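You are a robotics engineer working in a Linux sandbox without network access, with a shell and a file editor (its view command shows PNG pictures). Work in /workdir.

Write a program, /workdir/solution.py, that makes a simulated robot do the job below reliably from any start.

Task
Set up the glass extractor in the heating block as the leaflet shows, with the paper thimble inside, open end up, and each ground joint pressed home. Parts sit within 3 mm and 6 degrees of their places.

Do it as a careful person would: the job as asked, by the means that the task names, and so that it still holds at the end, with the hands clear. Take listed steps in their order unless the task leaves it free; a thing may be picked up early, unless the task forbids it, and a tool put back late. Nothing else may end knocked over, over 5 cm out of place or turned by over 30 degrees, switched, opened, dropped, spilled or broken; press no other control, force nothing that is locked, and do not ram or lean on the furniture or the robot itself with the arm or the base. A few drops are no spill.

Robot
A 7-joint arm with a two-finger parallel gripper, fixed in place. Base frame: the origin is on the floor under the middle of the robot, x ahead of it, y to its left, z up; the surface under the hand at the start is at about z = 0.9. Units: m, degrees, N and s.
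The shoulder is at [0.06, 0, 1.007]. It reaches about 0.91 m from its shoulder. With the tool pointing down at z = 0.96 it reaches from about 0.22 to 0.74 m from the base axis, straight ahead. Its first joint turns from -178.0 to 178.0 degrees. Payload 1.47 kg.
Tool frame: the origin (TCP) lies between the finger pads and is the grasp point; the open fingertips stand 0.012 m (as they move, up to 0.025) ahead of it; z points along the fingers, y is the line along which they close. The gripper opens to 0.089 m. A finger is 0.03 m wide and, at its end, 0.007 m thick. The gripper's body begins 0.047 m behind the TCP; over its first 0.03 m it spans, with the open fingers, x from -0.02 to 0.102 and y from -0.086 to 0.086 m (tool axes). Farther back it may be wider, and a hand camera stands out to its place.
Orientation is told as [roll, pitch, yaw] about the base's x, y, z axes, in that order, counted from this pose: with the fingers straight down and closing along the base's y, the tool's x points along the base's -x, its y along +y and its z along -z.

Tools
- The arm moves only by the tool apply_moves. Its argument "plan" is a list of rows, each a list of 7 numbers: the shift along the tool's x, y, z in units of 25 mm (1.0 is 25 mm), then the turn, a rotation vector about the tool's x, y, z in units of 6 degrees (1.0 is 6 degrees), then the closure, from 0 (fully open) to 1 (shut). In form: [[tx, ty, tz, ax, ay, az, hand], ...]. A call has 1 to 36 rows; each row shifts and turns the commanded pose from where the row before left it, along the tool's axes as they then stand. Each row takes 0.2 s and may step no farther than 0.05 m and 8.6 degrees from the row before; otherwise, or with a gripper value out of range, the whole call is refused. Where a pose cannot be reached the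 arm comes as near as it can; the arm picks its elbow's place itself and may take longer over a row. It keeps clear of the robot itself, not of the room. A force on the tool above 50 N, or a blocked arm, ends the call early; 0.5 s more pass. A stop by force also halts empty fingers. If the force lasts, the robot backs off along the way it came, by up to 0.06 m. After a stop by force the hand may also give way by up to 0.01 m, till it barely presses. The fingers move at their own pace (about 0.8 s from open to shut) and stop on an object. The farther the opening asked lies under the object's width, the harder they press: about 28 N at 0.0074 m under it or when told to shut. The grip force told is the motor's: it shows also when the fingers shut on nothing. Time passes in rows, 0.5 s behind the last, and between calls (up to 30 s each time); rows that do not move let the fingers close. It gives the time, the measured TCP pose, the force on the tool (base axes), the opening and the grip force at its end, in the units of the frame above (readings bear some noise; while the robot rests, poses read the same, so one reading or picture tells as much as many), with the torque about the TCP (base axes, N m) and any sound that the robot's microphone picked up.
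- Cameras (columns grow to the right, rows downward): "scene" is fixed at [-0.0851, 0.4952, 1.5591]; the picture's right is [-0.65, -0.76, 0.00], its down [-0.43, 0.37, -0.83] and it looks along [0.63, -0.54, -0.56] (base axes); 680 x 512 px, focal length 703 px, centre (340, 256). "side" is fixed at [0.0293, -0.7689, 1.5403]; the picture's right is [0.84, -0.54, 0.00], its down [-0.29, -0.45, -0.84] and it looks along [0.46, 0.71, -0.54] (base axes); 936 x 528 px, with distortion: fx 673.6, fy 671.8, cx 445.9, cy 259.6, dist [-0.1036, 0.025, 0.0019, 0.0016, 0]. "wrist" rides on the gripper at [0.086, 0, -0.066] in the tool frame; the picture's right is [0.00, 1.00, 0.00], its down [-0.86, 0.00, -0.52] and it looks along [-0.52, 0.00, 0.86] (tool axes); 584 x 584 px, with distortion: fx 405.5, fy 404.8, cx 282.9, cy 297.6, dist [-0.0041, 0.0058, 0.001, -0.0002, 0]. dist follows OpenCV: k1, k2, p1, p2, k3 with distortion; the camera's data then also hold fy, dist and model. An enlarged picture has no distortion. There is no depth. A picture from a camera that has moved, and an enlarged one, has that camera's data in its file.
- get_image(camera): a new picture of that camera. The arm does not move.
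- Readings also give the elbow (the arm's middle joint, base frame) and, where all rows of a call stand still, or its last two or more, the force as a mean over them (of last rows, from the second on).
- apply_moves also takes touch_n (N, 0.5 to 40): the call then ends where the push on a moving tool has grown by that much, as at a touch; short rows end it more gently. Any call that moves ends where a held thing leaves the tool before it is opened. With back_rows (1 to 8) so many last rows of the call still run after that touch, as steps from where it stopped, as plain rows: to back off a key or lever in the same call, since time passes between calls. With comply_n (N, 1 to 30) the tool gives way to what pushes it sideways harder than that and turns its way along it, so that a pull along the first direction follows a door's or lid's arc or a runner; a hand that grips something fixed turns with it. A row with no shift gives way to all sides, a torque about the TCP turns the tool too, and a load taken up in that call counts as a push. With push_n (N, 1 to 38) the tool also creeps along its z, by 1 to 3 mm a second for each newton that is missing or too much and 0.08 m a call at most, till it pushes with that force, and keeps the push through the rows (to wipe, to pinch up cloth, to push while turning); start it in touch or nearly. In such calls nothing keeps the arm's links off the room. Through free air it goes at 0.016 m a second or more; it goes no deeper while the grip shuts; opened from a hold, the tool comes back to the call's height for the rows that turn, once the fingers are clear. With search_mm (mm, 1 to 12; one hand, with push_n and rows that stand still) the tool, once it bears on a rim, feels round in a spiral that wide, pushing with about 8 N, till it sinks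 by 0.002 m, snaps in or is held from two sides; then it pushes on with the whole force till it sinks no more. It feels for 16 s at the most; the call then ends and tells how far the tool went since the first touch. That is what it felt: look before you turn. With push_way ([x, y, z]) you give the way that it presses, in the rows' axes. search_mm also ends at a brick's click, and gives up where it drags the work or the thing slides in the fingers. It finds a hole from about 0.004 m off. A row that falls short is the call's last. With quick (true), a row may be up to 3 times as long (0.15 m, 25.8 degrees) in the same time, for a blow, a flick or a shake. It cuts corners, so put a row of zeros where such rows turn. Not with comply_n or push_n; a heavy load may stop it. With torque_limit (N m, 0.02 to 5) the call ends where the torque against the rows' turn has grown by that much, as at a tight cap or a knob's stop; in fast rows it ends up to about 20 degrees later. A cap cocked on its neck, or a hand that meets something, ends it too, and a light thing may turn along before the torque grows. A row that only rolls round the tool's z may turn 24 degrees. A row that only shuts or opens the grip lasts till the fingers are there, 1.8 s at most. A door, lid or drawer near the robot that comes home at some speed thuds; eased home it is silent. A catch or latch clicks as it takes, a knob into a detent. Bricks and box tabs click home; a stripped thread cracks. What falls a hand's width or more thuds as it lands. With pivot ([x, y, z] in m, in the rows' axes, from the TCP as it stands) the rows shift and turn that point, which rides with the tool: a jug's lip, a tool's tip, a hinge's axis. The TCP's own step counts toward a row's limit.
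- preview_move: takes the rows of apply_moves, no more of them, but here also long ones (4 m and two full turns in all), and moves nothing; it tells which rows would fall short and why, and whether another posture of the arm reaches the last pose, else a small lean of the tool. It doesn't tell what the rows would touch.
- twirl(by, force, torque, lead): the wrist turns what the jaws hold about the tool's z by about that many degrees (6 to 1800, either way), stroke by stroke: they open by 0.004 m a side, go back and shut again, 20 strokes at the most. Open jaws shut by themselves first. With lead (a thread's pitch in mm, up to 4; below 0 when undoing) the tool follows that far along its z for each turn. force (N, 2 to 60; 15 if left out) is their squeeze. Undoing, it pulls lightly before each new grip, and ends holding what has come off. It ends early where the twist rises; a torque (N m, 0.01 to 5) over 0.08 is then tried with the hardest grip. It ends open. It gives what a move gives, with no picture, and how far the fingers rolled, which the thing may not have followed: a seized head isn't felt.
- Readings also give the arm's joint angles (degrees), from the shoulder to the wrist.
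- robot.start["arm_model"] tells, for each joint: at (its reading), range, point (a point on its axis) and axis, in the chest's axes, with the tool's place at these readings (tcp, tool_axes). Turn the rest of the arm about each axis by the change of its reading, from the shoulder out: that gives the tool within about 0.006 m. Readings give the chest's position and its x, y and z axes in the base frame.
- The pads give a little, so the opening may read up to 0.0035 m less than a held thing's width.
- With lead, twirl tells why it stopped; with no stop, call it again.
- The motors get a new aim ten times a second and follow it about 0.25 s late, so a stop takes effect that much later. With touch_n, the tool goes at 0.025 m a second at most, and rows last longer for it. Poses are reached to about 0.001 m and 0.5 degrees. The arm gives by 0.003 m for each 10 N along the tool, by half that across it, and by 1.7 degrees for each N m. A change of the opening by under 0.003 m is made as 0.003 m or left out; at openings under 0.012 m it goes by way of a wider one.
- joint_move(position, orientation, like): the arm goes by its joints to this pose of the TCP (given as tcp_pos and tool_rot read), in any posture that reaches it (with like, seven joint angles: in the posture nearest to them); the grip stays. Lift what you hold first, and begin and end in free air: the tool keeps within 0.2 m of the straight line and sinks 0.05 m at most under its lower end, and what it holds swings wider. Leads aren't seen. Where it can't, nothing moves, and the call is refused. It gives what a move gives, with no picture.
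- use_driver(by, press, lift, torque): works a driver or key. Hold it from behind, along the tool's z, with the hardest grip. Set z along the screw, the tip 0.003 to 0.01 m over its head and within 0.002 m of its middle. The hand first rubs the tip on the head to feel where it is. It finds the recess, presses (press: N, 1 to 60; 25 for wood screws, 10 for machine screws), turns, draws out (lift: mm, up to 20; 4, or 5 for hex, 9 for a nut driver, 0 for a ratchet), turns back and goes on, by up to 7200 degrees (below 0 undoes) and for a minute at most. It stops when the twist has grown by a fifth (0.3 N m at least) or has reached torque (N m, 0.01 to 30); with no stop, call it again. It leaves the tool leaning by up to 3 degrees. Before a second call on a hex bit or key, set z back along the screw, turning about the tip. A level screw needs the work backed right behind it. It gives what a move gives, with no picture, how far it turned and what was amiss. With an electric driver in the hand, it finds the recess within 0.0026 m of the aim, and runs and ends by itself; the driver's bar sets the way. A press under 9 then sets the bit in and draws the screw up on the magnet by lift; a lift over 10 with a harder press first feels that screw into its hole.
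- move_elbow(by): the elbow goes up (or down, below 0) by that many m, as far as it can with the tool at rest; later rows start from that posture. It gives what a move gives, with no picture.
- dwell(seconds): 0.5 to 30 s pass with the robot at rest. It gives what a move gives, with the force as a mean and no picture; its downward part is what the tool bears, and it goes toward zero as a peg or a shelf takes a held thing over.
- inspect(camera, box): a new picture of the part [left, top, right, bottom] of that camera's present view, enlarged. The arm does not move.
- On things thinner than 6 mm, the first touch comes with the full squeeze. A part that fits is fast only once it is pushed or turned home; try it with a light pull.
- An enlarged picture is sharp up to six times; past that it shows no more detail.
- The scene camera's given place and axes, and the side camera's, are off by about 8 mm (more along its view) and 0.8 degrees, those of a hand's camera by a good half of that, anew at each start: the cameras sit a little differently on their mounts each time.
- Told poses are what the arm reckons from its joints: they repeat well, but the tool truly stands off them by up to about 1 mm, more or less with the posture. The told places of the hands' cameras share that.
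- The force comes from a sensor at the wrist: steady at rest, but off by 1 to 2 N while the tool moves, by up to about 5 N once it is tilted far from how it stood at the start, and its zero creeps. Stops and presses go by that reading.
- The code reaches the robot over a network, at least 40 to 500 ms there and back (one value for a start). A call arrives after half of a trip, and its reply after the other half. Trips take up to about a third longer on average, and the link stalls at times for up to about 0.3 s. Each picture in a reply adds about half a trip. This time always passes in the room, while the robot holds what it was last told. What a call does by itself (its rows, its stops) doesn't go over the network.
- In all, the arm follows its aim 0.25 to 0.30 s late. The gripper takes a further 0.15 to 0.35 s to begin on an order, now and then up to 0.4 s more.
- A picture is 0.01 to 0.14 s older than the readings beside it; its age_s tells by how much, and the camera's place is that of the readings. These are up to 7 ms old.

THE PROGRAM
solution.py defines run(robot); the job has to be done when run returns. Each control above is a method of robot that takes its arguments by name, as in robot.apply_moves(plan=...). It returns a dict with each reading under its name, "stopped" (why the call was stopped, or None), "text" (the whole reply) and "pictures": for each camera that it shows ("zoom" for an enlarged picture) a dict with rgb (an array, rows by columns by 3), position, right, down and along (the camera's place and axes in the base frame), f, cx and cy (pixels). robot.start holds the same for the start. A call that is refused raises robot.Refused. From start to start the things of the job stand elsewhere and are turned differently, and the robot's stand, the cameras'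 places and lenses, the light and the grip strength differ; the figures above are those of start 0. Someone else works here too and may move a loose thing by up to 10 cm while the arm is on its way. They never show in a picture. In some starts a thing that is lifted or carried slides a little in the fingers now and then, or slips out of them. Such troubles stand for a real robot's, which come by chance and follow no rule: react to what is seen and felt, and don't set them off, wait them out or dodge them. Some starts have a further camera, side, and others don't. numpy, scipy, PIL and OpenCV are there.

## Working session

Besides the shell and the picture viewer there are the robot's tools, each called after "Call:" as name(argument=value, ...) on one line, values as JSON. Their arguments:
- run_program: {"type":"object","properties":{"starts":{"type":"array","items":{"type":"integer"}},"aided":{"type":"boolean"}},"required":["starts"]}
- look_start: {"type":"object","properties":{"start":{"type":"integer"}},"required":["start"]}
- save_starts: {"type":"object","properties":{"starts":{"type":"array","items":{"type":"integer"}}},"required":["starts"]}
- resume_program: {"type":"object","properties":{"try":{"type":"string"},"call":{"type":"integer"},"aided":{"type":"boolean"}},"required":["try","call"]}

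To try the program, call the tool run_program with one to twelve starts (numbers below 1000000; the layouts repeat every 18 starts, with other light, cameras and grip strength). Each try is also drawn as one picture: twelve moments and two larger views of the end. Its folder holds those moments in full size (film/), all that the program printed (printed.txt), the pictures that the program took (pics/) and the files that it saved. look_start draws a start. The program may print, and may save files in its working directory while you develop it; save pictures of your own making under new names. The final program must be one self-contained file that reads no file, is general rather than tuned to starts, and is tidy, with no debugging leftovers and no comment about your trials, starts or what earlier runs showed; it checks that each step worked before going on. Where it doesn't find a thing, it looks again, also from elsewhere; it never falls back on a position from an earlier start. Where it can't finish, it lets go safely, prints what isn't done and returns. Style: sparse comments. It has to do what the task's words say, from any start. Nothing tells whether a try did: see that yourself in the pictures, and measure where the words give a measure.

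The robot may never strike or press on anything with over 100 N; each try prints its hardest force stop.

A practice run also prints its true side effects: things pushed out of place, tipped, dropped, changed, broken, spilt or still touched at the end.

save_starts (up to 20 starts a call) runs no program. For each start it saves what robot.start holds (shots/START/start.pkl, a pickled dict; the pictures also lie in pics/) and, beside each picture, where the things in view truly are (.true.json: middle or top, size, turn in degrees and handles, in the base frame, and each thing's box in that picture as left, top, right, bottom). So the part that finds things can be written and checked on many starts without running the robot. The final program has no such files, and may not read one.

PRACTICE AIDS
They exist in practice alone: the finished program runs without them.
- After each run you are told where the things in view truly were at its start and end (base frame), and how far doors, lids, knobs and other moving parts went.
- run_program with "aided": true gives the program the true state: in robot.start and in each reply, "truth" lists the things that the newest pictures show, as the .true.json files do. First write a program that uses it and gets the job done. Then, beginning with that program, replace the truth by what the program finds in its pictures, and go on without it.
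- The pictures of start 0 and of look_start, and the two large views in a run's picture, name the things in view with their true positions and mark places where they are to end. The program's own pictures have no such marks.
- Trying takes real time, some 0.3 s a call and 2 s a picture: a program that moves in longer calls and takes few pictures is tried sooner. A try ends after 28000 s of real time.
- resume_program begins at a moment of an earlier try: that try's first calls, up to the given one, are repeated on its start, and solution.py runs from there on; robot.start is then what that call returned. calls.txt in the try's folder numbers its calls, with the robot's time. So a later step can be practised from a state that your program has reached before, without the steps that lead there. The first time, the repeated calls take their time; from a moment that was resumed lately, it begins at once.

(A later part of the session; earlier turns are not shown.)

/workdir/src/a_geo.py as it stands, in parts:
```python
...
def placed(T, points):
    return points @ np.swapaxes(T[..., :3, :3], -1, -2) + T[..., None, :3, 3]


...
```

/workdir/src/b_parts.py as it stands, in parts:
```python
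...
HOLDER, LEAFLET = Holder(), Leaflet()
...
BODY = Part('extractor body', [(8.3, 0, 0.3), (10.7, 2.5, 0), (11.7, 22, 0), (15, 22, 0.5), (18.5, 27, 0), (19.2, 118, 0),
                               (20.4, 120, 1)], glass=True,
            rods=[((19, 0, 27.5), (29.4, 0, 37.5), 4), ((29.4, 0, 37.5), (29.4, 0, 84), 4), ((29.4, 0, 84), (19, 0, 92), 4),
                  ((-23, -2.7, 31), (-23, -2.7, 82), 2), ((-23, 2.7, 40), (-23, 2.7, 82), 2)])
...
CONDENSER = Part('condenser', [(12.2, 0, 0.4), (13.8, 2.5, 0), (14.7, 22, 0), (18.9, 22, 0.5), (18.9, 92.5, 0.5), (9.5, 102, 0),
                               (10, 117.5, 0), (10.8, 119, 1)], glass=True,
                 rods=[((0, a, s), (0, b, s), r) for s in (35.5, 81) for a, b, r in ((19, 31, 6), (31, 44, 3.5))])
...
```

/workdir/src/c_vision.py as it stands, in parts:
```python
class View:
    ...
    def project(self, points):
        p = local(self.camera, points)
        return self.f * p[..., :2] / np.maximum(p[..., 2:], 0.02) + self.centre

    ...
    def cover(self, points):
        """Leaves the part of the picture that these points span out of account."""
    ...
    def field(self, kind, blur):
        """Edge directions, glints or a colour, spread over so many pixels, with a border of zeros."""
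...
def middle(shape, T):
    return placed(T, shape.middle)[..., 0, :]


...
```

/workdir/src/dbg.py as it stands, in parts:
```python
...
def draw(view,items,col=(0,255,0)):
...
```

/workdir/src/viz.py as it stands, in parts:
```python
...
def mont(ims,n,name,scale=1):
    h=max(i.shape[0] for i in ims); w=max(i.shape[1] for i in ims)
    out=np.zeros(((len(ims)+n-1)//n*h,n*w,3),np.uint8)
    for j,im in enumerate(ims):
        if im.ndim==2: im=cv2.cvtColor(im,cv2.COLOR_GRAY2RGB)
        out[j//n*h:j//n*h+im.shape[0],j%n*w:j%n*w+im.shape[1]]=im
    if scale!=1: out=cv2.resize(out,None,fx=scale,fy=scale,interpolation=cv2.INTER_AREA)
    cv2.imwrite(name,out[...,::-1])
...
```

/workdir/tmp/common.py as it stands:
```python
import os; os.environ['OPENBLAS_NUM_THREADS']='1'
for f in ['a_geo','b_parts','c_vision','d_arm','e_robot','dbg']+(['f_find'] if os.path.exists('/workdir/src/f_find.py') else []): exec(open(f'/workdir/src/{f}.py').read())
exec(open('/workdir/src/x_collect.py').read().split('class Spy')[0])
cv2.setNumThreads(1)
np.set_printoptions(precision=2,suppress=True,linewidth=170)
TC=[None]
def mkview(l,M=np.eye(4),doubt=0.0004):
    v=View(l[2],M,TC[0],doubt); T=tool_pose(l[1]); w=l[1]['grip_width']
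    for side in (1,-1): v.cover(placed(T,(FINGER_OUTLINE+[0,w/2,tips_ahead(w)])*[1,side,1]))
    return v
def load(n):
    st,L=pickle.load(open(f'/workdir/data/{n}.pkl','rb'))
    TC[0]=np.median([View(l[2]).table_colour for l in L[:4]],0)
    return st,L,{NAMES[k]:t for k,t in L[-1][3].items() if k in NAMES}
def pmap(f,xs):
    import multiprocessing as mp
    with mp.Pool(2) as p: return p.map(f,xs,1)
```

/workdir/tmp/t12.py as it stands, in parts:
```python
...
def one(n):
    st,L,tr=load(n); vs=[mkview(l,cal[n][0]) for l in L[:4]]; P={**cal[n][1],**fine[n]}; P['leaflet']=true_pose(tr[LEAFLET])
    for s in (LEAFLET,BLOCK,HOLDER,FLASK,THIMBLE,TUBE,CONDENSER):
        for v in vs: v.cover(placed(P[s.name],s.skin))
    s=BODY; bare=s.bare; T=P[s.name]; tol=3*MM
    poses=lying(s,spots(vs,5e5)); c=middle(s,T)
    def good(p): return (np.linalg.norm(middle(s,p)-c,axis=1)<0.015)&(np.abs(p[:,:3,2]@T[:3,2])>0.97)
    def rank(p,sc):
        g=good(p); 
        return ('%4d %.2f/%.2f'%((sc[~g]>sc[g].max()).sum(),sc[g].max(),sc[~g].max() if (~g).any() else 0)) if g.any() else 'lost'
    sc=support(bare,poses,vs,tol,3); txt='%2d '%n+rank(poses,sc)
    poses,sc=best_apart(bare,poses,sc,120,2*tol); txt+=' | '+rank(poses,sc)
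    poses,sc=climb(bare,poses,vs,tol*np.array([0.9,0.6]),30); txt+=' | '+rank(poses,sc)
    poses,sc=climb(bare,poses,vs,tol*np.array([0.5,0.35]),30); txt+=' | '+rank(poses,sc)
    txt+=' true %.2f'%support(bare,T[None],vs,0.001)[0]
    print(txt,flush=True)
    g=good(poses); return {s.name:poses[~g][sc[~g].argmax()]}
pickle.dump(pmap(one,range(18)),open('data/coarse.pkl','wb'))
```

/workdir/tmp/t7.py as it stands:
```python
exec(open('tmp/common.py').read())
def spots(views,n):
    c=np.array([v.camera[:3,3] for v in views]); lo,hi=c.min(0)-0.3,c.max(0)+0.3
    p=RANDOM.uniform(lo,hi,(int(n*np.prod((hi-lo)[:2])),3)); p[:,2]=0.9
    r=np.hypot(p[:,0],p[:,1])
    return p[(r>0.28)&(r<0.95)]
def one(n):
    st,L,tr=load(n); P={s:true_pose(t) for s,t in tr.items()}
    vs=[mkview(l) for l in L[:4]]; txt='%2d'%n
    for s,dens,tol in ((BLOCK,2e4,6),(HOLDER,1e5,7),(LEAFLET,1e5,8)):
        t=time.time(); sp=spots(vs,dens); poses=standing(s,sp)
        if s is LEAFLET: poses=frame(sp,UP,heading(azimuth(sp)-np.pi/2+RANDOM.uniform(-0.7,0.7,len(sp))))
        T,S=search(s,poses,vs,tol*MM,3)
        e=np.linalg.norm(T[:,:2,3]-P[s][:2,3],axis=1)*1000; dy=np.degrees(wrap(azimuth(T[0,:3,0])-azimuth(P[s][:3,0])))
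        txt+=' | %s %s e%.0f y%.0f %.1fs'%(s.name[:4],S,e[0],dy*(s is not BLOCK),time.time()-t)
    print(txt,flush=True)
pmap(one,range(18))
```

Call:
run_program(starts=[2,3,4,5,6,10,13,15,17], aided=true)

```text
start 2: the program ran to its end; ended at 21 s after 21 calls; force stops 0; side effects: none; picture: runs/016_start2/film.png
truly, at the start (base frame, m): heating block middle [0.469, -0.04, 0.923], turned -84.0 degrees; extraction flask middle [0.552, 0.178, 0.942], turned 158.0 degrees; paper thimble middle [0.609, 0.048, 0.93], turned 4.0 degrees; extractor body middle [0.681, -0.066, 0.918], turned 8.0 degrees; coil condenser middle [0.69, -0.261, 0.915], turned -14.0 degrees; drying tube middle [0.595, -0.239, 0.948], turned -90.0 degrees; glassware holder middle [0.595, -0.159, 0.918], turned -90.0 degrees
truly, at the end (base frame, m): heating block middle [0.469, -0.04, 0.923], turned -84.0 degrees; extraction flask middle [0.552, 0.178, 0.942], turned 158.0 degrees; paper thimble middle [0.609, 0.048, 0.93], turned 4.0 degrees; extractor body middle [0.681, -0.066, 0.918], turned 8.0 degrees; coil condenser middle [0.69, -0.261, 0.915], turned -14.0 degrees; drying tube middle [0.595, -0.239, 0.948], turned -90.0 degrees; leaflet middle [0.858, 0.122, 1.033], turned -99.0 degrees; glassware holder middle [0.595, -0.159, 0.918], turned -90.0 degrees

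start 3: the program ran to its end; ended at 17 s after 21 calls; force stops 0; side effects: none; picture: runs/016_start3/film.png
truly, at the start (base frame, m): heating block middle [0.372, -0.404, 0.923], turned -107.0 degrees; extraction flask middle [0.46, -0.251, 0.942], turned 115.0 degrees; paper thimble middle [0.563, -0.326, 0.93], turned 175.0 degrees; extractor body middle [0.114, -0.769, 0.918], turned -58.0 degrees; coil condenser middle [-0.015, -0.675, 0.915], turned -74.0 degrees; drying tube middle [0.072, -0.691, 0.948], turned -155.0 degrees
truly, at the end (base frame, m): heating block middle [0.372, -0.404, 0.923], turned -107.0 degrees; extraction flask middle [0.46, -0.251, 0.942], turned 115.0 degrees; paper thimble middle [0.563, -0.326, 0.93], turned 175.0 degrees; extractor body middle [0.114, -0.769, 0.918], turned -58.0 degrees; coil condenser middle [-0.015, -0.675, 0.915], turned -74.0 degrees; drying tube middle [0.072, -0.691, 0.948], turned -155.0 degrees; glassware holder middle [0.144, -0.657, 0.918], turned -155.0 degrees

start 4: the program ran to its end; ended at 25 s after 21 calls; force stops 0; side effects: none; picture: runs/016_start4/film.png
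truly, at the start (base frame, m): heating block middle [0.412, -0.156, 0.923], turned -95.0 degrees; extraction flask middle [0.541, 0.031, 0.942], turned -99.0 degrees; paper thimble middle [0.597, 0.161, 0.93], turned -41.0 degrees; extractor body middle [0.526, 0.147, 0.918], turned 179.0 degrees; coil condenser middle [0.638, -0.112, 0.915], turned -3.0 degrees; drying tube middle [0.538, -0.292, 0.948], turned -93.0 degrees; glassware holder middle [0.543, -0.212, 0.918], turned -93.0 degrees
truly, at the end (base frame, m): heating block middle [0.412, -0.156, 0.923], turned -95.0 degrees; extraction flask middle [0.541, 0.031, 0.942], turned -99.0 degrees; paper thimble middle [0.597, 0.161, 0.93], turned -41.0 degrees; extractor body middle [0.526, 0.147, 0.918], turned 179.0 degrees; coil condenser middle [0.638, -0.112, 0.915], turned -3.0 degrees; drying tube middle [0.538, -0.292, 0.948], turned -93.0 degrees; leaflet middle [0.802, 0.077, 1.033], turned -96.0 degrees

start 5: the program ran to its end; ended at 17 s after 21 calls; force stops 0; side effects: none; picture: runs/016_start5/film.png
truly, at the start (base frame, m): heating block middle [0.411, -0.041, 0.923], turned 151.0 degrees; extraction flask middle [0.548, -0.099, 0.942], turned -138.0 degrees; paper thimble middle [0.457, 0.121, 0.93], turned 85.0 degrees; extractor body middle [0.38, -0.384, 0.918], turned 156.0 degrees; coil condenser middle [0.364, -0.235, 0.915], turned 118.0 degrees; drying tube middle [0.527, -0.408, 0.948], turned -100.0 degrees
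truly, at the end (base frame, m): heating block middle [0.411, -0.041, 0.923], turned 151.0 degrees; extraction flask middle [0.548, -0.099, 0.942], turned -138.0 degrees; paper thimble middle [0.457, 0.121, 0.93], turned 85.0 degrees; extractor body middle [0.38, -0.384, 0.918], turned 156.0 degrees; coil condenser middle [0.364, -0.235, 0.915], turned 118.0 degrees; drying tube middle [0.527, -0.408, 0.948], turned -100.0 degrees; glassware holder middle [0.541, -0.329, 0.918], turned -100.0 degrees; leaflet middle [0.75, -0.187, 1.033], turned -86.0 degrees

start 6: the program ran to its end; ended at 16 s after 21 calls; force stops 0; side effects: none; picture: runs/016_start6/film.png
truly, at the start (base frame, m): heating block middle [0.497, 0.102, 0.923], turned 101.0 degrees; extraction flask middle [0.429, 0.259, 0.942], turned -133.0 degrees; paper thimble middle [0.369, 0.138, 0.93], turned 6.0 degrees; extractor body middle [0.397, -0.286, 0.918], turned 133.0 degrees; coil condenser middle [0.307, -0.262, 0.923], turned -5.0 degrees; drying tube middle [0.371, -0.211, 0.948], turned -82.0 degrees; leaflet middle [0.725, 0.237, 1.033], turned -95.0 degrees
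truly, at the end (base frame, m): heating block middle [0.497, 0.102, 0.923], turned 101.0 degrees; extraction flask middle [0.429, 0.259, 0.942], turned -133.0 degrees; paper thimble middle [0.369, 0.138, 0.93], turned 6.0 degrees; extractor body middle [0.397, -0.286, 0.918], turned 133.0 degrees; coil condenser middle [0.307, -0.262, 0.923], turned -5.0 degrees; drying tube middle [0.371, -0.211, 0.948], turned -82.0 degrees; glassware holder middle [0.36, -0.132, 0.918], turned -82.0 degrees; spring clamp middle [0.764, -0.512, 1.173], turned 90.0 degrees; filter funnel middle [0.742, -0.551, 1.275], turned 90.0 degrees

start 10: the program ran to its end; ended at 14 s after 21 calls; force stops 0; side effects: none; picture: runs/016_start10/film.png
truly, at the start (base frame, m): heating block middle [0.544, 0.027, 0.923], turned -13.0 degrees; extraction flask middle [0.575, 0.197, 0.942], turned -39.0 degrees; paper thimble middle [0.473, 0.182, 0.93], turned -30.0 degrees; extractor body middle [0.383, -0.148, 0.917], turned -13.0 degrees; coil condenser middle [0.485, -0.346, 0.918], turned 69.0 degrees; drying tube middle [0.428, -0.283, 0.948], turned -99.0 degrees
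truly, at the end (base frame, m): heating block middle [0.544, 0.027, 0.923], turned -13.0 degrees; extraction flask middle [0.575, 0.197, 0.942], turned -39.0 degrees; paper thimble middle [0.473, 0.182, 0.93], turned -30.0 degrees; extractor body middle [0.383, -0.148, 0.917], turned -13.0 degrees; coil condenser middle [0.485, -0.346, 0.918], turned 69.0 degrees; drying tube middle [0.428, -0.283, 0.948], turned -99.0 degrees; glassware holder middle [0.441, -0.204, 0.918], turned -99.0 degrees; leaflet middle [0.79, -0.094, 1.033], turned -88.0 degrees

start 13: the program ran to its end; ended at 14 s after 21 calls; force stops 0; side effects: none; picture: runs/016_start13/film.png
truly, at the start (base frame, m): heating block middle [0.472, 0.169, 0.923], turned 10.0 degrees; extraction flask middle [0.574, 0.31, 0.942], turned 86.0 degrees; paper thimble middle [0.491, 0.298, 0.93], turned 27.0 degrees; extractor body middle [0.572, -0.28, 0.918], turned 61.0 degrees; coil condenser middle [0.541, 0.015, 0.915], turned -143.0 degrees; drying tube middle [0.553, -0.195, 0.948], turned -69.0 degrees; glassware holder middle [0.524, -0.12, 0.918], turned -69.0 degrees
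truly, at the end (base frame, m): heating block middle [0.472, 0.169, 0.923], turned 10.0 degrees; extraction flask middle [0.574, 0.31, 0.942], turned 86.0 degrees; paper thimble middle [0.491, 0.298, 0.93], turned 27.0 degrees; extractor body middle [0.572, -0.28, 0.918], turned 61.0 degrees; coil condenser middle [0.541, 0.015, 0.915], turned -143.0 degrees; drying tube middle [0.553, -0.195, 0.948], turned -69.0 degrees; leaflet middle [0.803, 0.147, 1.033], turned -104.0 degrees

start 15: the program ran to its end; ended at 14 s after 21 calls; force stops 0; side effects: none; picture: runs/016_start15/film.png
truly, at the start (base frame, m): heating block middle [0.515, 0.009, 0.923], turned 72.0 degrees; extraction flask middle [0.534, 0.189, 0.942], turned 147.0 degrees; paper thimble middle [0.663, 0.21, 0.93], turned -98.0 degrees; extractor body middle [0.672, -0.136, 0.918], turned -142.0 degrees; coil condenser middle [0.699, -0.015, 0.919], turned 147.0 degrees; drying tube middle [0.603, -0.346, 0.948], turned -91.0 degrees
truly, at the end (base frame, m): heating block middle [0.515, 0.009, 0.923], turned 72.0 degrees; extraction flask middle [0.534, 0.189, 0.942], turned 147.0 degrees; paper thimble middle [0.663, 0.21, 0.93], turned -98.0 degrees; extractor body middle [0.672, -0.136, 0.918], turned -142.0 degrees; coil condenser middle [0.699, -0.015, 0.919], turned 147.0 degrees; drying tube middle [0.603, -0.346, 0.948], turned -91.0 degrees; glassware holder middle [0.604, -0.266, 0.918], turned -91.0 degrees; leaflet middle [0.829, -0.011, 1.033], turned -91.0 degrees

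start 17: the program ran to its end; ended at 22 s after 21 calls; force stops 0; side effects: none; picture: runs/016_start17/film.png
truly, at the start (base frame, m): heating block middle [0.646, 0.152, 0.923], turned -145.0 degrees; extraction flask middle [0.459, -0.092, 0.942], turned -151.0 degrees; paper thimble middle [0.606, 0.28, 0.93], turned 29.0 degrees; extractor body middle [0.512, 0.255, 0.918], turned 66.0 degrees; coil condenser middle [0.693, 0.027, 0.916], turned -49.0 degrees; drying tube middle [0.587, -0.208, 0.948], turned -95.0 degrees
truly, at the end (base frame, m): heating block middle [0.646, 0.152, 0.923], turned -145.0 degrees; extraction flask middle [0.459, -0.092, 0.942], turned -151.0 degrees; paper thimble middle [0.606, 0.28, 0.93], turned 29.0 degrees; extractor body middle [0.512, 0.255, 0.918], turned 66.0 degrees; coil condenser middle [0.693, 0.027, 0.916], turned -49.0 degrees; drying tube middle [0.587, -0.208, 0.948], turned -95.0 degrees; glassware holder middle [0.595, -0.128, 0.918], turned -95.0 degrees; leaflet middle [0.837, 0.11, 1.033], turned -95.0 degrees
```

```bash
cd /workdir; for d in runs/016_start*; do n=${d##*start}; cp $d/log.pkl data/z$n.pkl; done
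sed -e 's/st,L,tr=load(n); vs=\[mkview(l,cal\[n\]\[0\]) for l in L\[:4\]\]/st,L,tr=load(n); L=pickle.load(open(f"data\/z{n}.pkl","rb"))[1]; vs=[mkview(l,cal[n][0]) for l in L]/; s/pmap(one,range(18))/dict(zip(NS,pmap(one,NS)))/; s/^def one/NS=[2,3,4,5,6,10,13,15,17]\ndef one/' tmp/t12.py > tmp/t13.py;  time python3 tmp/t13.py | sort -s -n -k1,1
```

```text
 2    0 0.31/0.31 |    0 0.31/0.31 |    0 0.40/0.32 |    0 0.45/0.36 true 0.44
 3    3 0.29/0.31 |    2 0.29/0.31 |    0 0.37/0.30 |    0 0.44/0.33 true 0.45
 4    4 0.28/0.31 |    4 0.28/0.31 |    0 0.36/0.34 |    0 0.44/0.38 true 0.45
 5   41 0.25/0.32 |   32 0.25/0.32 |    0 0.38/0.31 |    0 0.42/0.34 true 0.43
 6   23 0.30/0.40 |   19 0.30/0.40 |   40 0.30/0.41 |   19 0.34/0.41 true 0.27
10    1 0.51/0.53 |    1 0.51/0.53 |   14 0.50/0.63 |   14 0.53/0.66 true 0.53
13    0 0.47/0.46 |    0 0.47/0.46 |    3 0.48/0.50 |    0 0.53/0.50 true 0.53
15   18 0.28/0.40 |   14 0.28/0.40 |    0 0.37/0.32 |    0 0.41/0.33 true 0.41
17    0 0.42/0.40 |    0 0.42/0.40 |    2 0.43/0.55 |    3 0.47/0.58 true 0.42
real	0m50.408s
user	1m26.639s
sys	0m2.912s
```

```bash
cd /workdir; cat > tmp/t9.py <<'E'
exec(open('tmp/common.py').read())
co=pickle.load(open('data/coarse.pkl','rb')); cal=pickle.load(open('data/cal.pkl','rb')); fine=pickle.load(open('data/fine.pkl','rb'))
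ims=[]
for n,s in [(n,BODY) for n in (6,10,13,17,4,2)]:
    st,L,tr=load(n); L=pickle.load(open(f"data/z{n}.pkl","rb"))[1]; vs=[mkview(l,cal[n][0]) for l in L]
    P={**cal[n][1],**fine[n]}
    for v in vs:
        for o in (HOLDER,CONDENSER): v.cover(placed(P[o.name],o.skin))
    for k,T in enumerate((fine[n][s.name],co[n][s.name])):
        c=middle(s,T); v=min(vs,key=lambda v:np.abs(v.project(c)-[292,292]).max())
        u=np.clip(v.project(c),160,424).astype(int); sl=np.s_[u[1]-160:u[1]+160,u[0]-160:u[0]+160]
        im=draw(v,[(s,T)]*k)
        f=v.field('edges',1)[1:-1,1:-1]; hsv=np.dstack([np.arctan2(f[...,1],f[...,0])*90/np.pi%180,255+0*f[...,0],np.clip(np.hypot(f[...,0],f[...,1])*255,0,255)]).astype('u1')
        ims+=[a[sl] for a in ([im,cv2.cvtColor(hsv,cv2.COLOR_HSV2RGB)] if k==0 else [im])]
mont(ims,6,'tmp/a.png')
E
python3 tmp/t9.py
```

```text
(no output)
```

View /workdir/tmp/a.png

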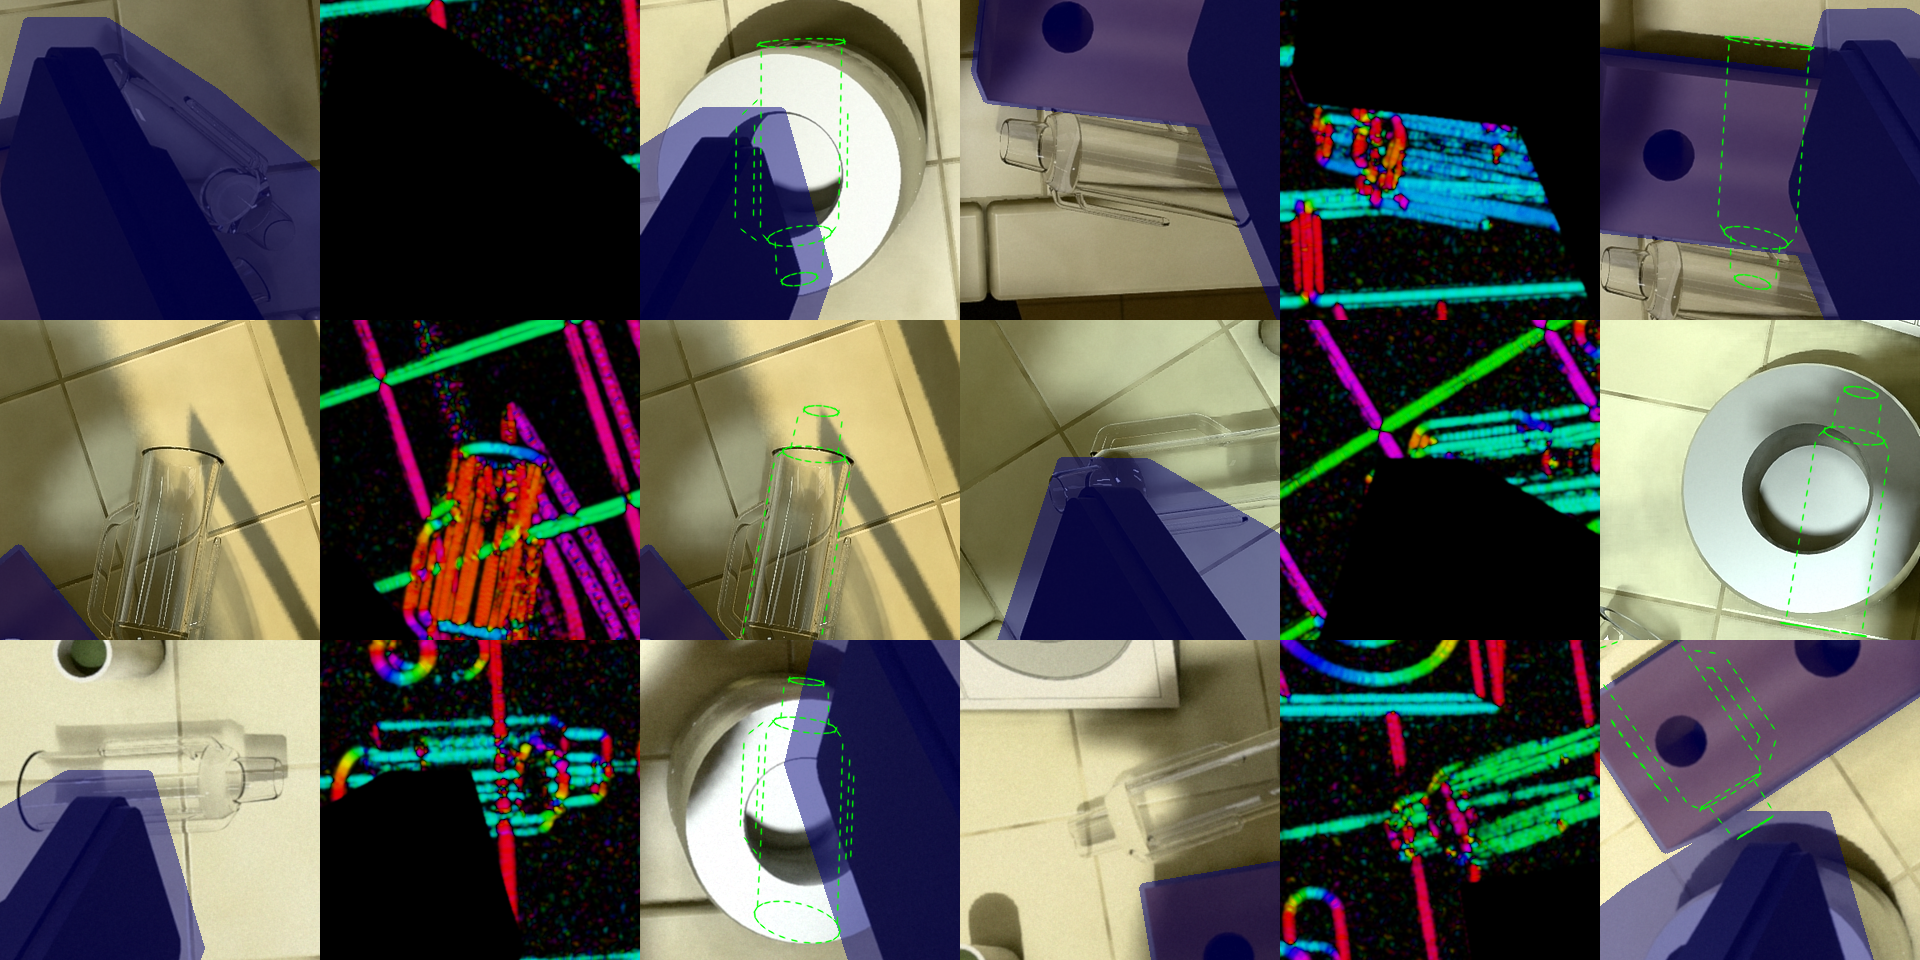

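```bash
cd /workdir; cat build.sh; wc -l src/*; cat src/a_geo.py src/b_parts.py
```

```text
cd /workdir/src; for f in "$@"; do cat $f.py; echo; done | cat -s | python3 -c "
import sys,re
s=sys.stdin.read()
s=re.sub(r'\n+(class |def )',r'\n\n\n\1',s)
s=re.sub(r'(\n    [^\n]*)\n\n([A-Z_]+(, [A-Z_]+)* = )',r'\1\n\n\n\2',s)
print(s.rstrip())" > ../solution.py
  110 src/a_geo.py
  177 src/b_parts.py
   28 src/base.py
  203 src/c_vision.py
  165 src/d_arm.py
   16 src/dbg.py
  135 src/e_robot.py
   45 src/exp.py
   50 src/f_find.py
   48 src/kin.py
   23 src/viz.py
   35 src/x_collect.py
   25 src/x_survey.py
 1060 total
"""Builds the glass extractor in the heating block, as the leaflet shows.

Things are found by fitting edge models to pictures of the hand camera. A part that lies is stood up
first, then gripped anew so that it goes onto the stack with the turn that the leaflet gives it.
"""
import time

import cv2
import numpy as np
from scipy.spatial import ConvexHull
from scipy.spatial.transform import Rotation

MM = 0.001
OPEN = 0.089
UP = np.array([0.0, 0.0, 1.0])
TOOL_DOWN = np.diag([-1.0, 1.0, -1.0])
RANDOM = np.random.default_rng(0)


class Trouble(Exception):
    """A step went wrong; the job is taken up again after a new look."""


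class Lost(Trouble):
    """A part left the fingers."""


def unit(v):
    v = np.asarray(v, float)
    return v / np.maximum(np.linalg.norm(v, axis=-1, keepdims=True), 1e-12)


def heading(angle):
    return np.stack([np.cos(angle), np.sin(angle), np.zeros_like(angle)], -1)


def azimuth(v):
    return np.arctan2(v[..., 1], v[..., 0])


def wrap(angle):
    return (angle + np.pi) % (2 * np.pi) - np.pi


def circle(count):
    return np.arange(count) * 2 * np.pi / count


def grid(*axes):
    return [a.ravel() for a in np.meshgrid(*axes, indexing='ij')]


def frame(origin, z=UP, x=(1.0, 0.0, 0.0)):
    origin, z, x = np.broadcast_arrays(origin, unit(z), x)
    y = unit(np.cross(z, x))
    T = np.zeros(z.shape[:-1] + (4, 4))
    T[..., :3, :] = np.stack([np.cross(y, z), y, z, origin], -1)
    T[..., 3, 3] = 1
    return T


def shifted(T, by):
    T, by = np.broadcast_arrays(T, np.asarray(by, float)[..., None, [0, 1, 2, 0]])
    T = T.copy()
    T[..., :3, 3] += by[..., 0, :3]
    return T


def twisted(T, twist, pivot):
    """Shifts by twist[:3] and turns by twist[3:] about the pivot."""
    turn = Rotation.from_rotvec(twist[..., 3:]).as_matrix()
    out = np.broadcast_to(T, turn.shape[:-2] + (4, 4)).copy()
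    out[..., :3, 3] -= pivot
    out[..., :3, :] = turn @ out[..., :3, :]
    out[..., :3, 3] += pivot + twist[..., :3]
    return out


def placed(T, points):
    return points @ np.swapaxes(T[..., :3, :3], -1, -2) + T[..., None, :3, 3]


def local(T, points):
    return (points - T[:3, 3]) @ T[:3, :3]


def turn_between(A, B):
    return Rotation.from_matrix(np.swapaxes(A[..., :3, :3], -1, -2) @ B[..., :3, :3]).as_rotvec()


def rod_gap(points, a, b):
    t = np.clip(((points - a) * (b - a)).sum(-1) / ((b - a) ** 2).sum(-1), 0, 1)
    return np.linalg.norm(points - a - t[..., None] * (b - a), axis=-1)


def corner_distance(*gaps):
    return np.sqrt(sum(np.maximum(g, 0) ** 2 for g in gaps)) + np.minimum(np.max(gaps, 0), 0)


def tool_pose(reading):
    T = frame(reading['tcp_pos'])
    T[:3, :3] = Rotation.from_euler('xyz', reading['tool_rot'], degrees=True).as_matrix() @ TOOL_DOWN
    return T


def freedom(shifts=(), turns=()):
    """Rows of twists; each is one standard deviation of a way in which a thing may be off."""
    return np.array([[*v, 0, 0, 0] for v in shifts] + [[0, 0, 0, *v] for v in turns], float)


class Shape:
    """What is seen of a thing: sharp edges, round walls with an outline, and coloured spots. Given in mm."""

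    def __init__(self, name, middle, glass=False):
        self.name, self.glass = name, glass
        self.middle = np.array([[0, 0, middle * MM]])
        self.edges = np.zeros((0, 13))
        self.walls = np.zeros((0, 11))
        self.spots = []

    @property
    def span(self):
        return np.linalg.norm(self.skin - self.middle, axis=1).max()

    def edge(self, points, tangents, face_a, face_b, weight):
        rows = np.hstack(np.broadcast_arrays(points * MM, tangents, face_a, face_b))
        self.edges = np.vstack([self.edges, np.c_[rows, np.full(len(rows), weight)]])

    def line(self, a, b, face_a, face_b, step=12, weight=1.0):
        a, b = np.array(a, float), np.array(b, float)
        count = max(2, round(np.linalg.norm(b - a) / step))
        self.edge(a + np.outer((np.arange(count) + 0.5) / count, b - a), unit(b - a), face_a, face_b, weight)

    def arc(self, radius, height, face_a, face_b, weight=1.0, angles=None, x=0):
        angles = circle(round(8 + radius * 0.7)) if angles is None else angles
        out = heading(angles)
        self.edge(out * radius + [x, 0, height], np.cross(UP, out), out * face_a[0] + UP * face_a[1],
                  out * face_b[0] + UP * face_b[1], weight)

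    def wall(self, a, b, radius_a, radius_b, weight=1.0, hidden_within=0):
        a, b = np.array(a, float), np.array(b, float)
        length = np.linalg.norm(b - a)
        count = max(1, round(length / 6))
        for t, side in zip(*grid((np.arange(count) + 0.5) / count, [-1, 1])):
            self.walls = np.vstack([self.walls, [*(a + t * (b - a)) * MM, *unit(b - a), (radius_a + t * (radius_b - radius_a)) * MM,
                                                 (radius_b - radius_a) / length, side, hidden_within * MM, weight]])

    def lathe(self, profile):
        """Profile of (radius, height, weight of the edge there), from the foot up."""
        corners = np.array([(0, profile[0][1], 0), *profile, (0, profile[-1][1], 0)], float)
        steps = np.diff(corners[:, :2], axis=0)
        faces = unit(np.c_[steps[:, 1], -steps[:, 0]])
        for i, (radius, height, weight) in enumerate(profile):
            if weight:
                self.arc(radius, height, faces[i], faces[i + 1], weight)
            if steps[i + 1, 1] > 2.5:
                self.wall((0, 0, height), (0, 0, corners[i + 2, 1]), radius, corners[i + 2, 0])

    def spot(self, colour, points, weight):
        self.spots.append((colour, np.array(points, float) * MM, weight))

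    def outline(self, eye, every=1):
        """Points, tangents and weights as seen from each eye, all in the thing's own frame."""
        eye = eye[:, None].astype(np.float32)
        edges, walls = self.edges[::every].astype(np.float32), self.walls[::every].astype(np.float32)
        sight = eye - edges[:, :3]
        facing = np.maximum(np.einsum('nmk,mk->nm', sight, edges[:, 6:9]), np.einsum('nmk,mk->nm', sight, edges[:, 9:12])) > 0
        edge_weight = edges[:, 12] * np.where(facing, np.float32(1), np.float32(0.4 * self.glass))

        centre, axis, (radius, slope, side, hidden, weight) = walls[:, :3], walls[:, 3:6], walls[:, 6:].T
        sight = eye - centre
        along = np.einsum('nmk,mk->nm', sight, axis)
        across = sight - along[..., None] * axis
        reach = np.sqrt(np.einsum('nmk,nmk->nm', across, across)) + 1e-9
        cos = (radius + slope * along) / reach
        sin = side * np.sqrt(np.maximum(1 - cos ** 2, 0))
        out = (cos / reach)[..., None] * across + (sin / reach)[..., None] * np.cross(axis, across)
        points = centre + radius[:, None] * out
        off_axis = np.abs(points[..., 0] * eye[..., 1] - points[..., 1] * eye[..., 0]) / (
            np.hypot(eye[..., 0] - points[..., 0], eye[..., 1] - points[..., 1]) + 1e-9)
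        wall_weight = weight * ((np.abs(cos) < 0.95) & (off_axis >= hidden))
        shape = (len(eye), len(edges), 3)
        return (np.concatenate([np.broadcast_to(edges[:, :3], shape), points], 1),
                np.concatenate([np.broadcast_to(edges[:, 3:6], shape), axis + slope[:, None] * out], 1),
                np.concatenate([edge_weight, wall_weight], 1))


class Part(Shape):
    """A round part whose z runs from its foot to its top, with rods (a, b, radius) standing out from it."""

    def __init__(self, name, profile, glass=False, rods=()):
        super().__init__(name, profile[-1][1] / 2, glass)
        self.lathe(profile)
        self.radii, self.heights = np.array(profile, float)[:, :2].T * MM
        self.length, self.radius = self.heights[-1], self.radii.max()
        self.bare = Part(name, profile, glass) if rods else self
        self.rods = [(np.array(a) * MM, np.array(b) * MM, radius * MM) for a, b, radius in rods]
        for a, b, radius in rods:
            self.wall(a, b, radius, radius, 0.6, hidden_within=self.radius / MM + 1)
        heights = np.linspace(0, self.length, 13)
        skin = [heading(circle(10)) * np.interp(h, self.heights, self.radii) + UP * h for h in heights]
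        self.skin = np.vstack(skin + [np.linspace(a, b, 4) + radius * way for a, b, radius in self.rods
                                      for way in np.vstack([np.eye(3), -np.eye(3)])])

    def rod_distance(self, points):
        return np.min([np.ones(points.shape[:-1])] + [rod_gap(points, a, b) - radius for a, b, radius in self.rods], 0)

    def distance(self, points):
        height = points[..., 2]
        side = np.hypot(points[..., 0], points[..., 1]) - np.interp(height, self.heights, self.radii)
        return np.minimum(corner_distance(side, np.maximum(-height, height - self.length)), self.rod_distance(points))


class Holder(Shape):
    HALF = np.array([120, 40, 18]) * MM

    def __init__(self):
        super().__init__('holder', 18)
        corners = [(-120, -40), (120, -40), (120, 40), (-120, 40)]
        for a, b in zip(corners, corners[1:] + corners[:1]):
            out = np.cross(unit([b[0] - a[0], b[1] - a[1], 0]), UP)
            self.line((*a, 36), (*b, 36), UP, out)
        self.arc(12.7, 36, (0, 1), (0, 1), x=-85)
        self.arc(16, 36, (0, 1), (0, 1))
        self.spot('wood', [(x, y, 36) for x, y in zip(*grid([-108, -45, 45, 108], [-28, 28]))], 0.5)
        self.skin = np.array([(*c, z) for c in corners for z in (0, 36)]) * MM

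    def distance(self, points):
        return corner_distance(*np.moveaxis(np.abs(points - self.middle[0]) - self.HALF, -1, 0))


class Leaflet(Shape):
    """A card that leans back towards its +y, with two rows of four panels."""
    FOOT, SLOPE, FACE = np.array([0, -96, 6.5]), np.array([0, 0.5, 0.866]), np.array([0, -0.866, 0.5])

    def __init__(self):
        super().__init__('leaflet', 60)
        for x, high in [(-210, 140), (210, 140)] + [(x, 200) for x in np.linspace(-201, 201, 5)]:
            self.line(self.at(x, 7), self.at(x, high), self.FACE, self.FACE, step=20)
        for up in (0, 7, 137):
            self.line(self.at(-205, up), self.at(205, up), self.FACE, self.FACE, step=20)
        for a, b in zip(circle(10), circle(10) + 0.3):
            self.line(*(self.at(151 + 45 * np.cos(t), 63 + 45 * np.sin(t)) for t in (a, b)), self.FACE, self.FACE)
        self.spot('blue', [self.at(-50, 70), self.at(-14, 126)], 0.25)
        self.spot('white', [self.at(x, up) for x, up in zip(*grid([-190, -115, -85, -15, 15, 88, 110, 195], [18, 100]))], 0.5)
        self.skin = np.array([self.at(x, up) for x, up in zip(*grid([-214, 214], [-8, 300]))]) * MM

    def at(self, x, up):
        return self.FOOT + up * self.SLOPE + [x, 0, 0]

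    def distance(self, points):
        return corner_distance(np.abs(points[..., 0]) - 0.21, (points - self.FOOT * MM) @ self.FACE, points[..., 2] - 0.268,
                               -0.096 - points[..., 1]) - 0.002


HOLDER, LEAFLET = Holder(), Leaflet()

BLOCK = Part('heating block', [(60, 0, 0), (60, 44, 0), (58, 46, 1), (31, 46, 1)])
BLOCK.spot('white', heading(circle(8)) * 45 + UP * 46, 0.3)

FLASK = Part('flask', [(25.5, 0, 0.6), (28, 3, 0), (28, 38, 0.5), (23.7, 52, 0), (13.7, 63, 0.3), (14.5, 83, 0),
                       (15.5, 85, 1.5), (12.3, 85, 1)], glass=True)

THIMBLE = Part('thimble', [(11.5, 0, 0), (13.5, 4, 0), (13.5, 60, 1), (11.3, 60, 1)])
THIMBLE.spot('green', [(0, 0, 55)], 0.25)

BODY = Part('extractor body', [(8.3, 0, 0.3), (10.7, 2.5, 0), (11.7, 22, 0), (15, 22, 0.5), (18.5, 27, 0), (19.2, 118, 0),
                               (20.4, 120, 1)], glass=True,
            rods=[((19, 0, 27.5), (29.4, 0, 37.5), 4), ((29.4, 0, 37.5), (29.4, 0, 84), 4), ((29.4, 0, 84), (19, 0, 92), 4),
                  ((-23, -2.7, 31), (-23, -2.7, 82), 2), ((-23, 2.7, 40), (-23, 2.7, 82), 2)])
BODY.spot('glints', [(0, 0, s) for s in np.linspace(6, 114, 10)], 0.3)
BODY.bare.spots = BODY.spots
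for a, b in ((-30, 12), (128, 164)):
    BODY.bare.wall((0, 0, a), (0, 0, b), 19, 19, -1.0)

CONDENSER = Part('condenser', [(12.2, 0, 0.4), (13.8, 2.5, 0), (14.7, 22, 0), (18.9, 22, 0.5), (18.9, 92.5, 0.5), (9.5, 102, 0),
                               (10, 117.5, 0), (10.8, 119, 1)], glass=True,
                 rods=[((0, a, s), (0, b, s), r) for s in (35.5, 81) for a, b, r in ((19, 31, 6), (31, 44, 3.5))])
CONDENSER.spot('teal', [(0, 0, s) for s in np.linspace(33, 83, 8)], 0.4)
CONDENSER.bare.spots = CONDENSER.spots[:]
CONDENSER.spot('red', [(0, 25, 35.5), (0, 25, 81)], 0.4)

TUBE = Part('drying tube', [(6.3, 0, 0), (7.2, 15, 0), (12, 16, 0), (13, 19, 0), (13, 43, 0.7), (13, 53, 0.3), (11, 55, 1)])
TUBE.spot('blue', [(0, 0, s) for s in (22, 28, 34)], 0.2)
TUBE.spot('white', [(0, 0, 55)], 0.2)
```

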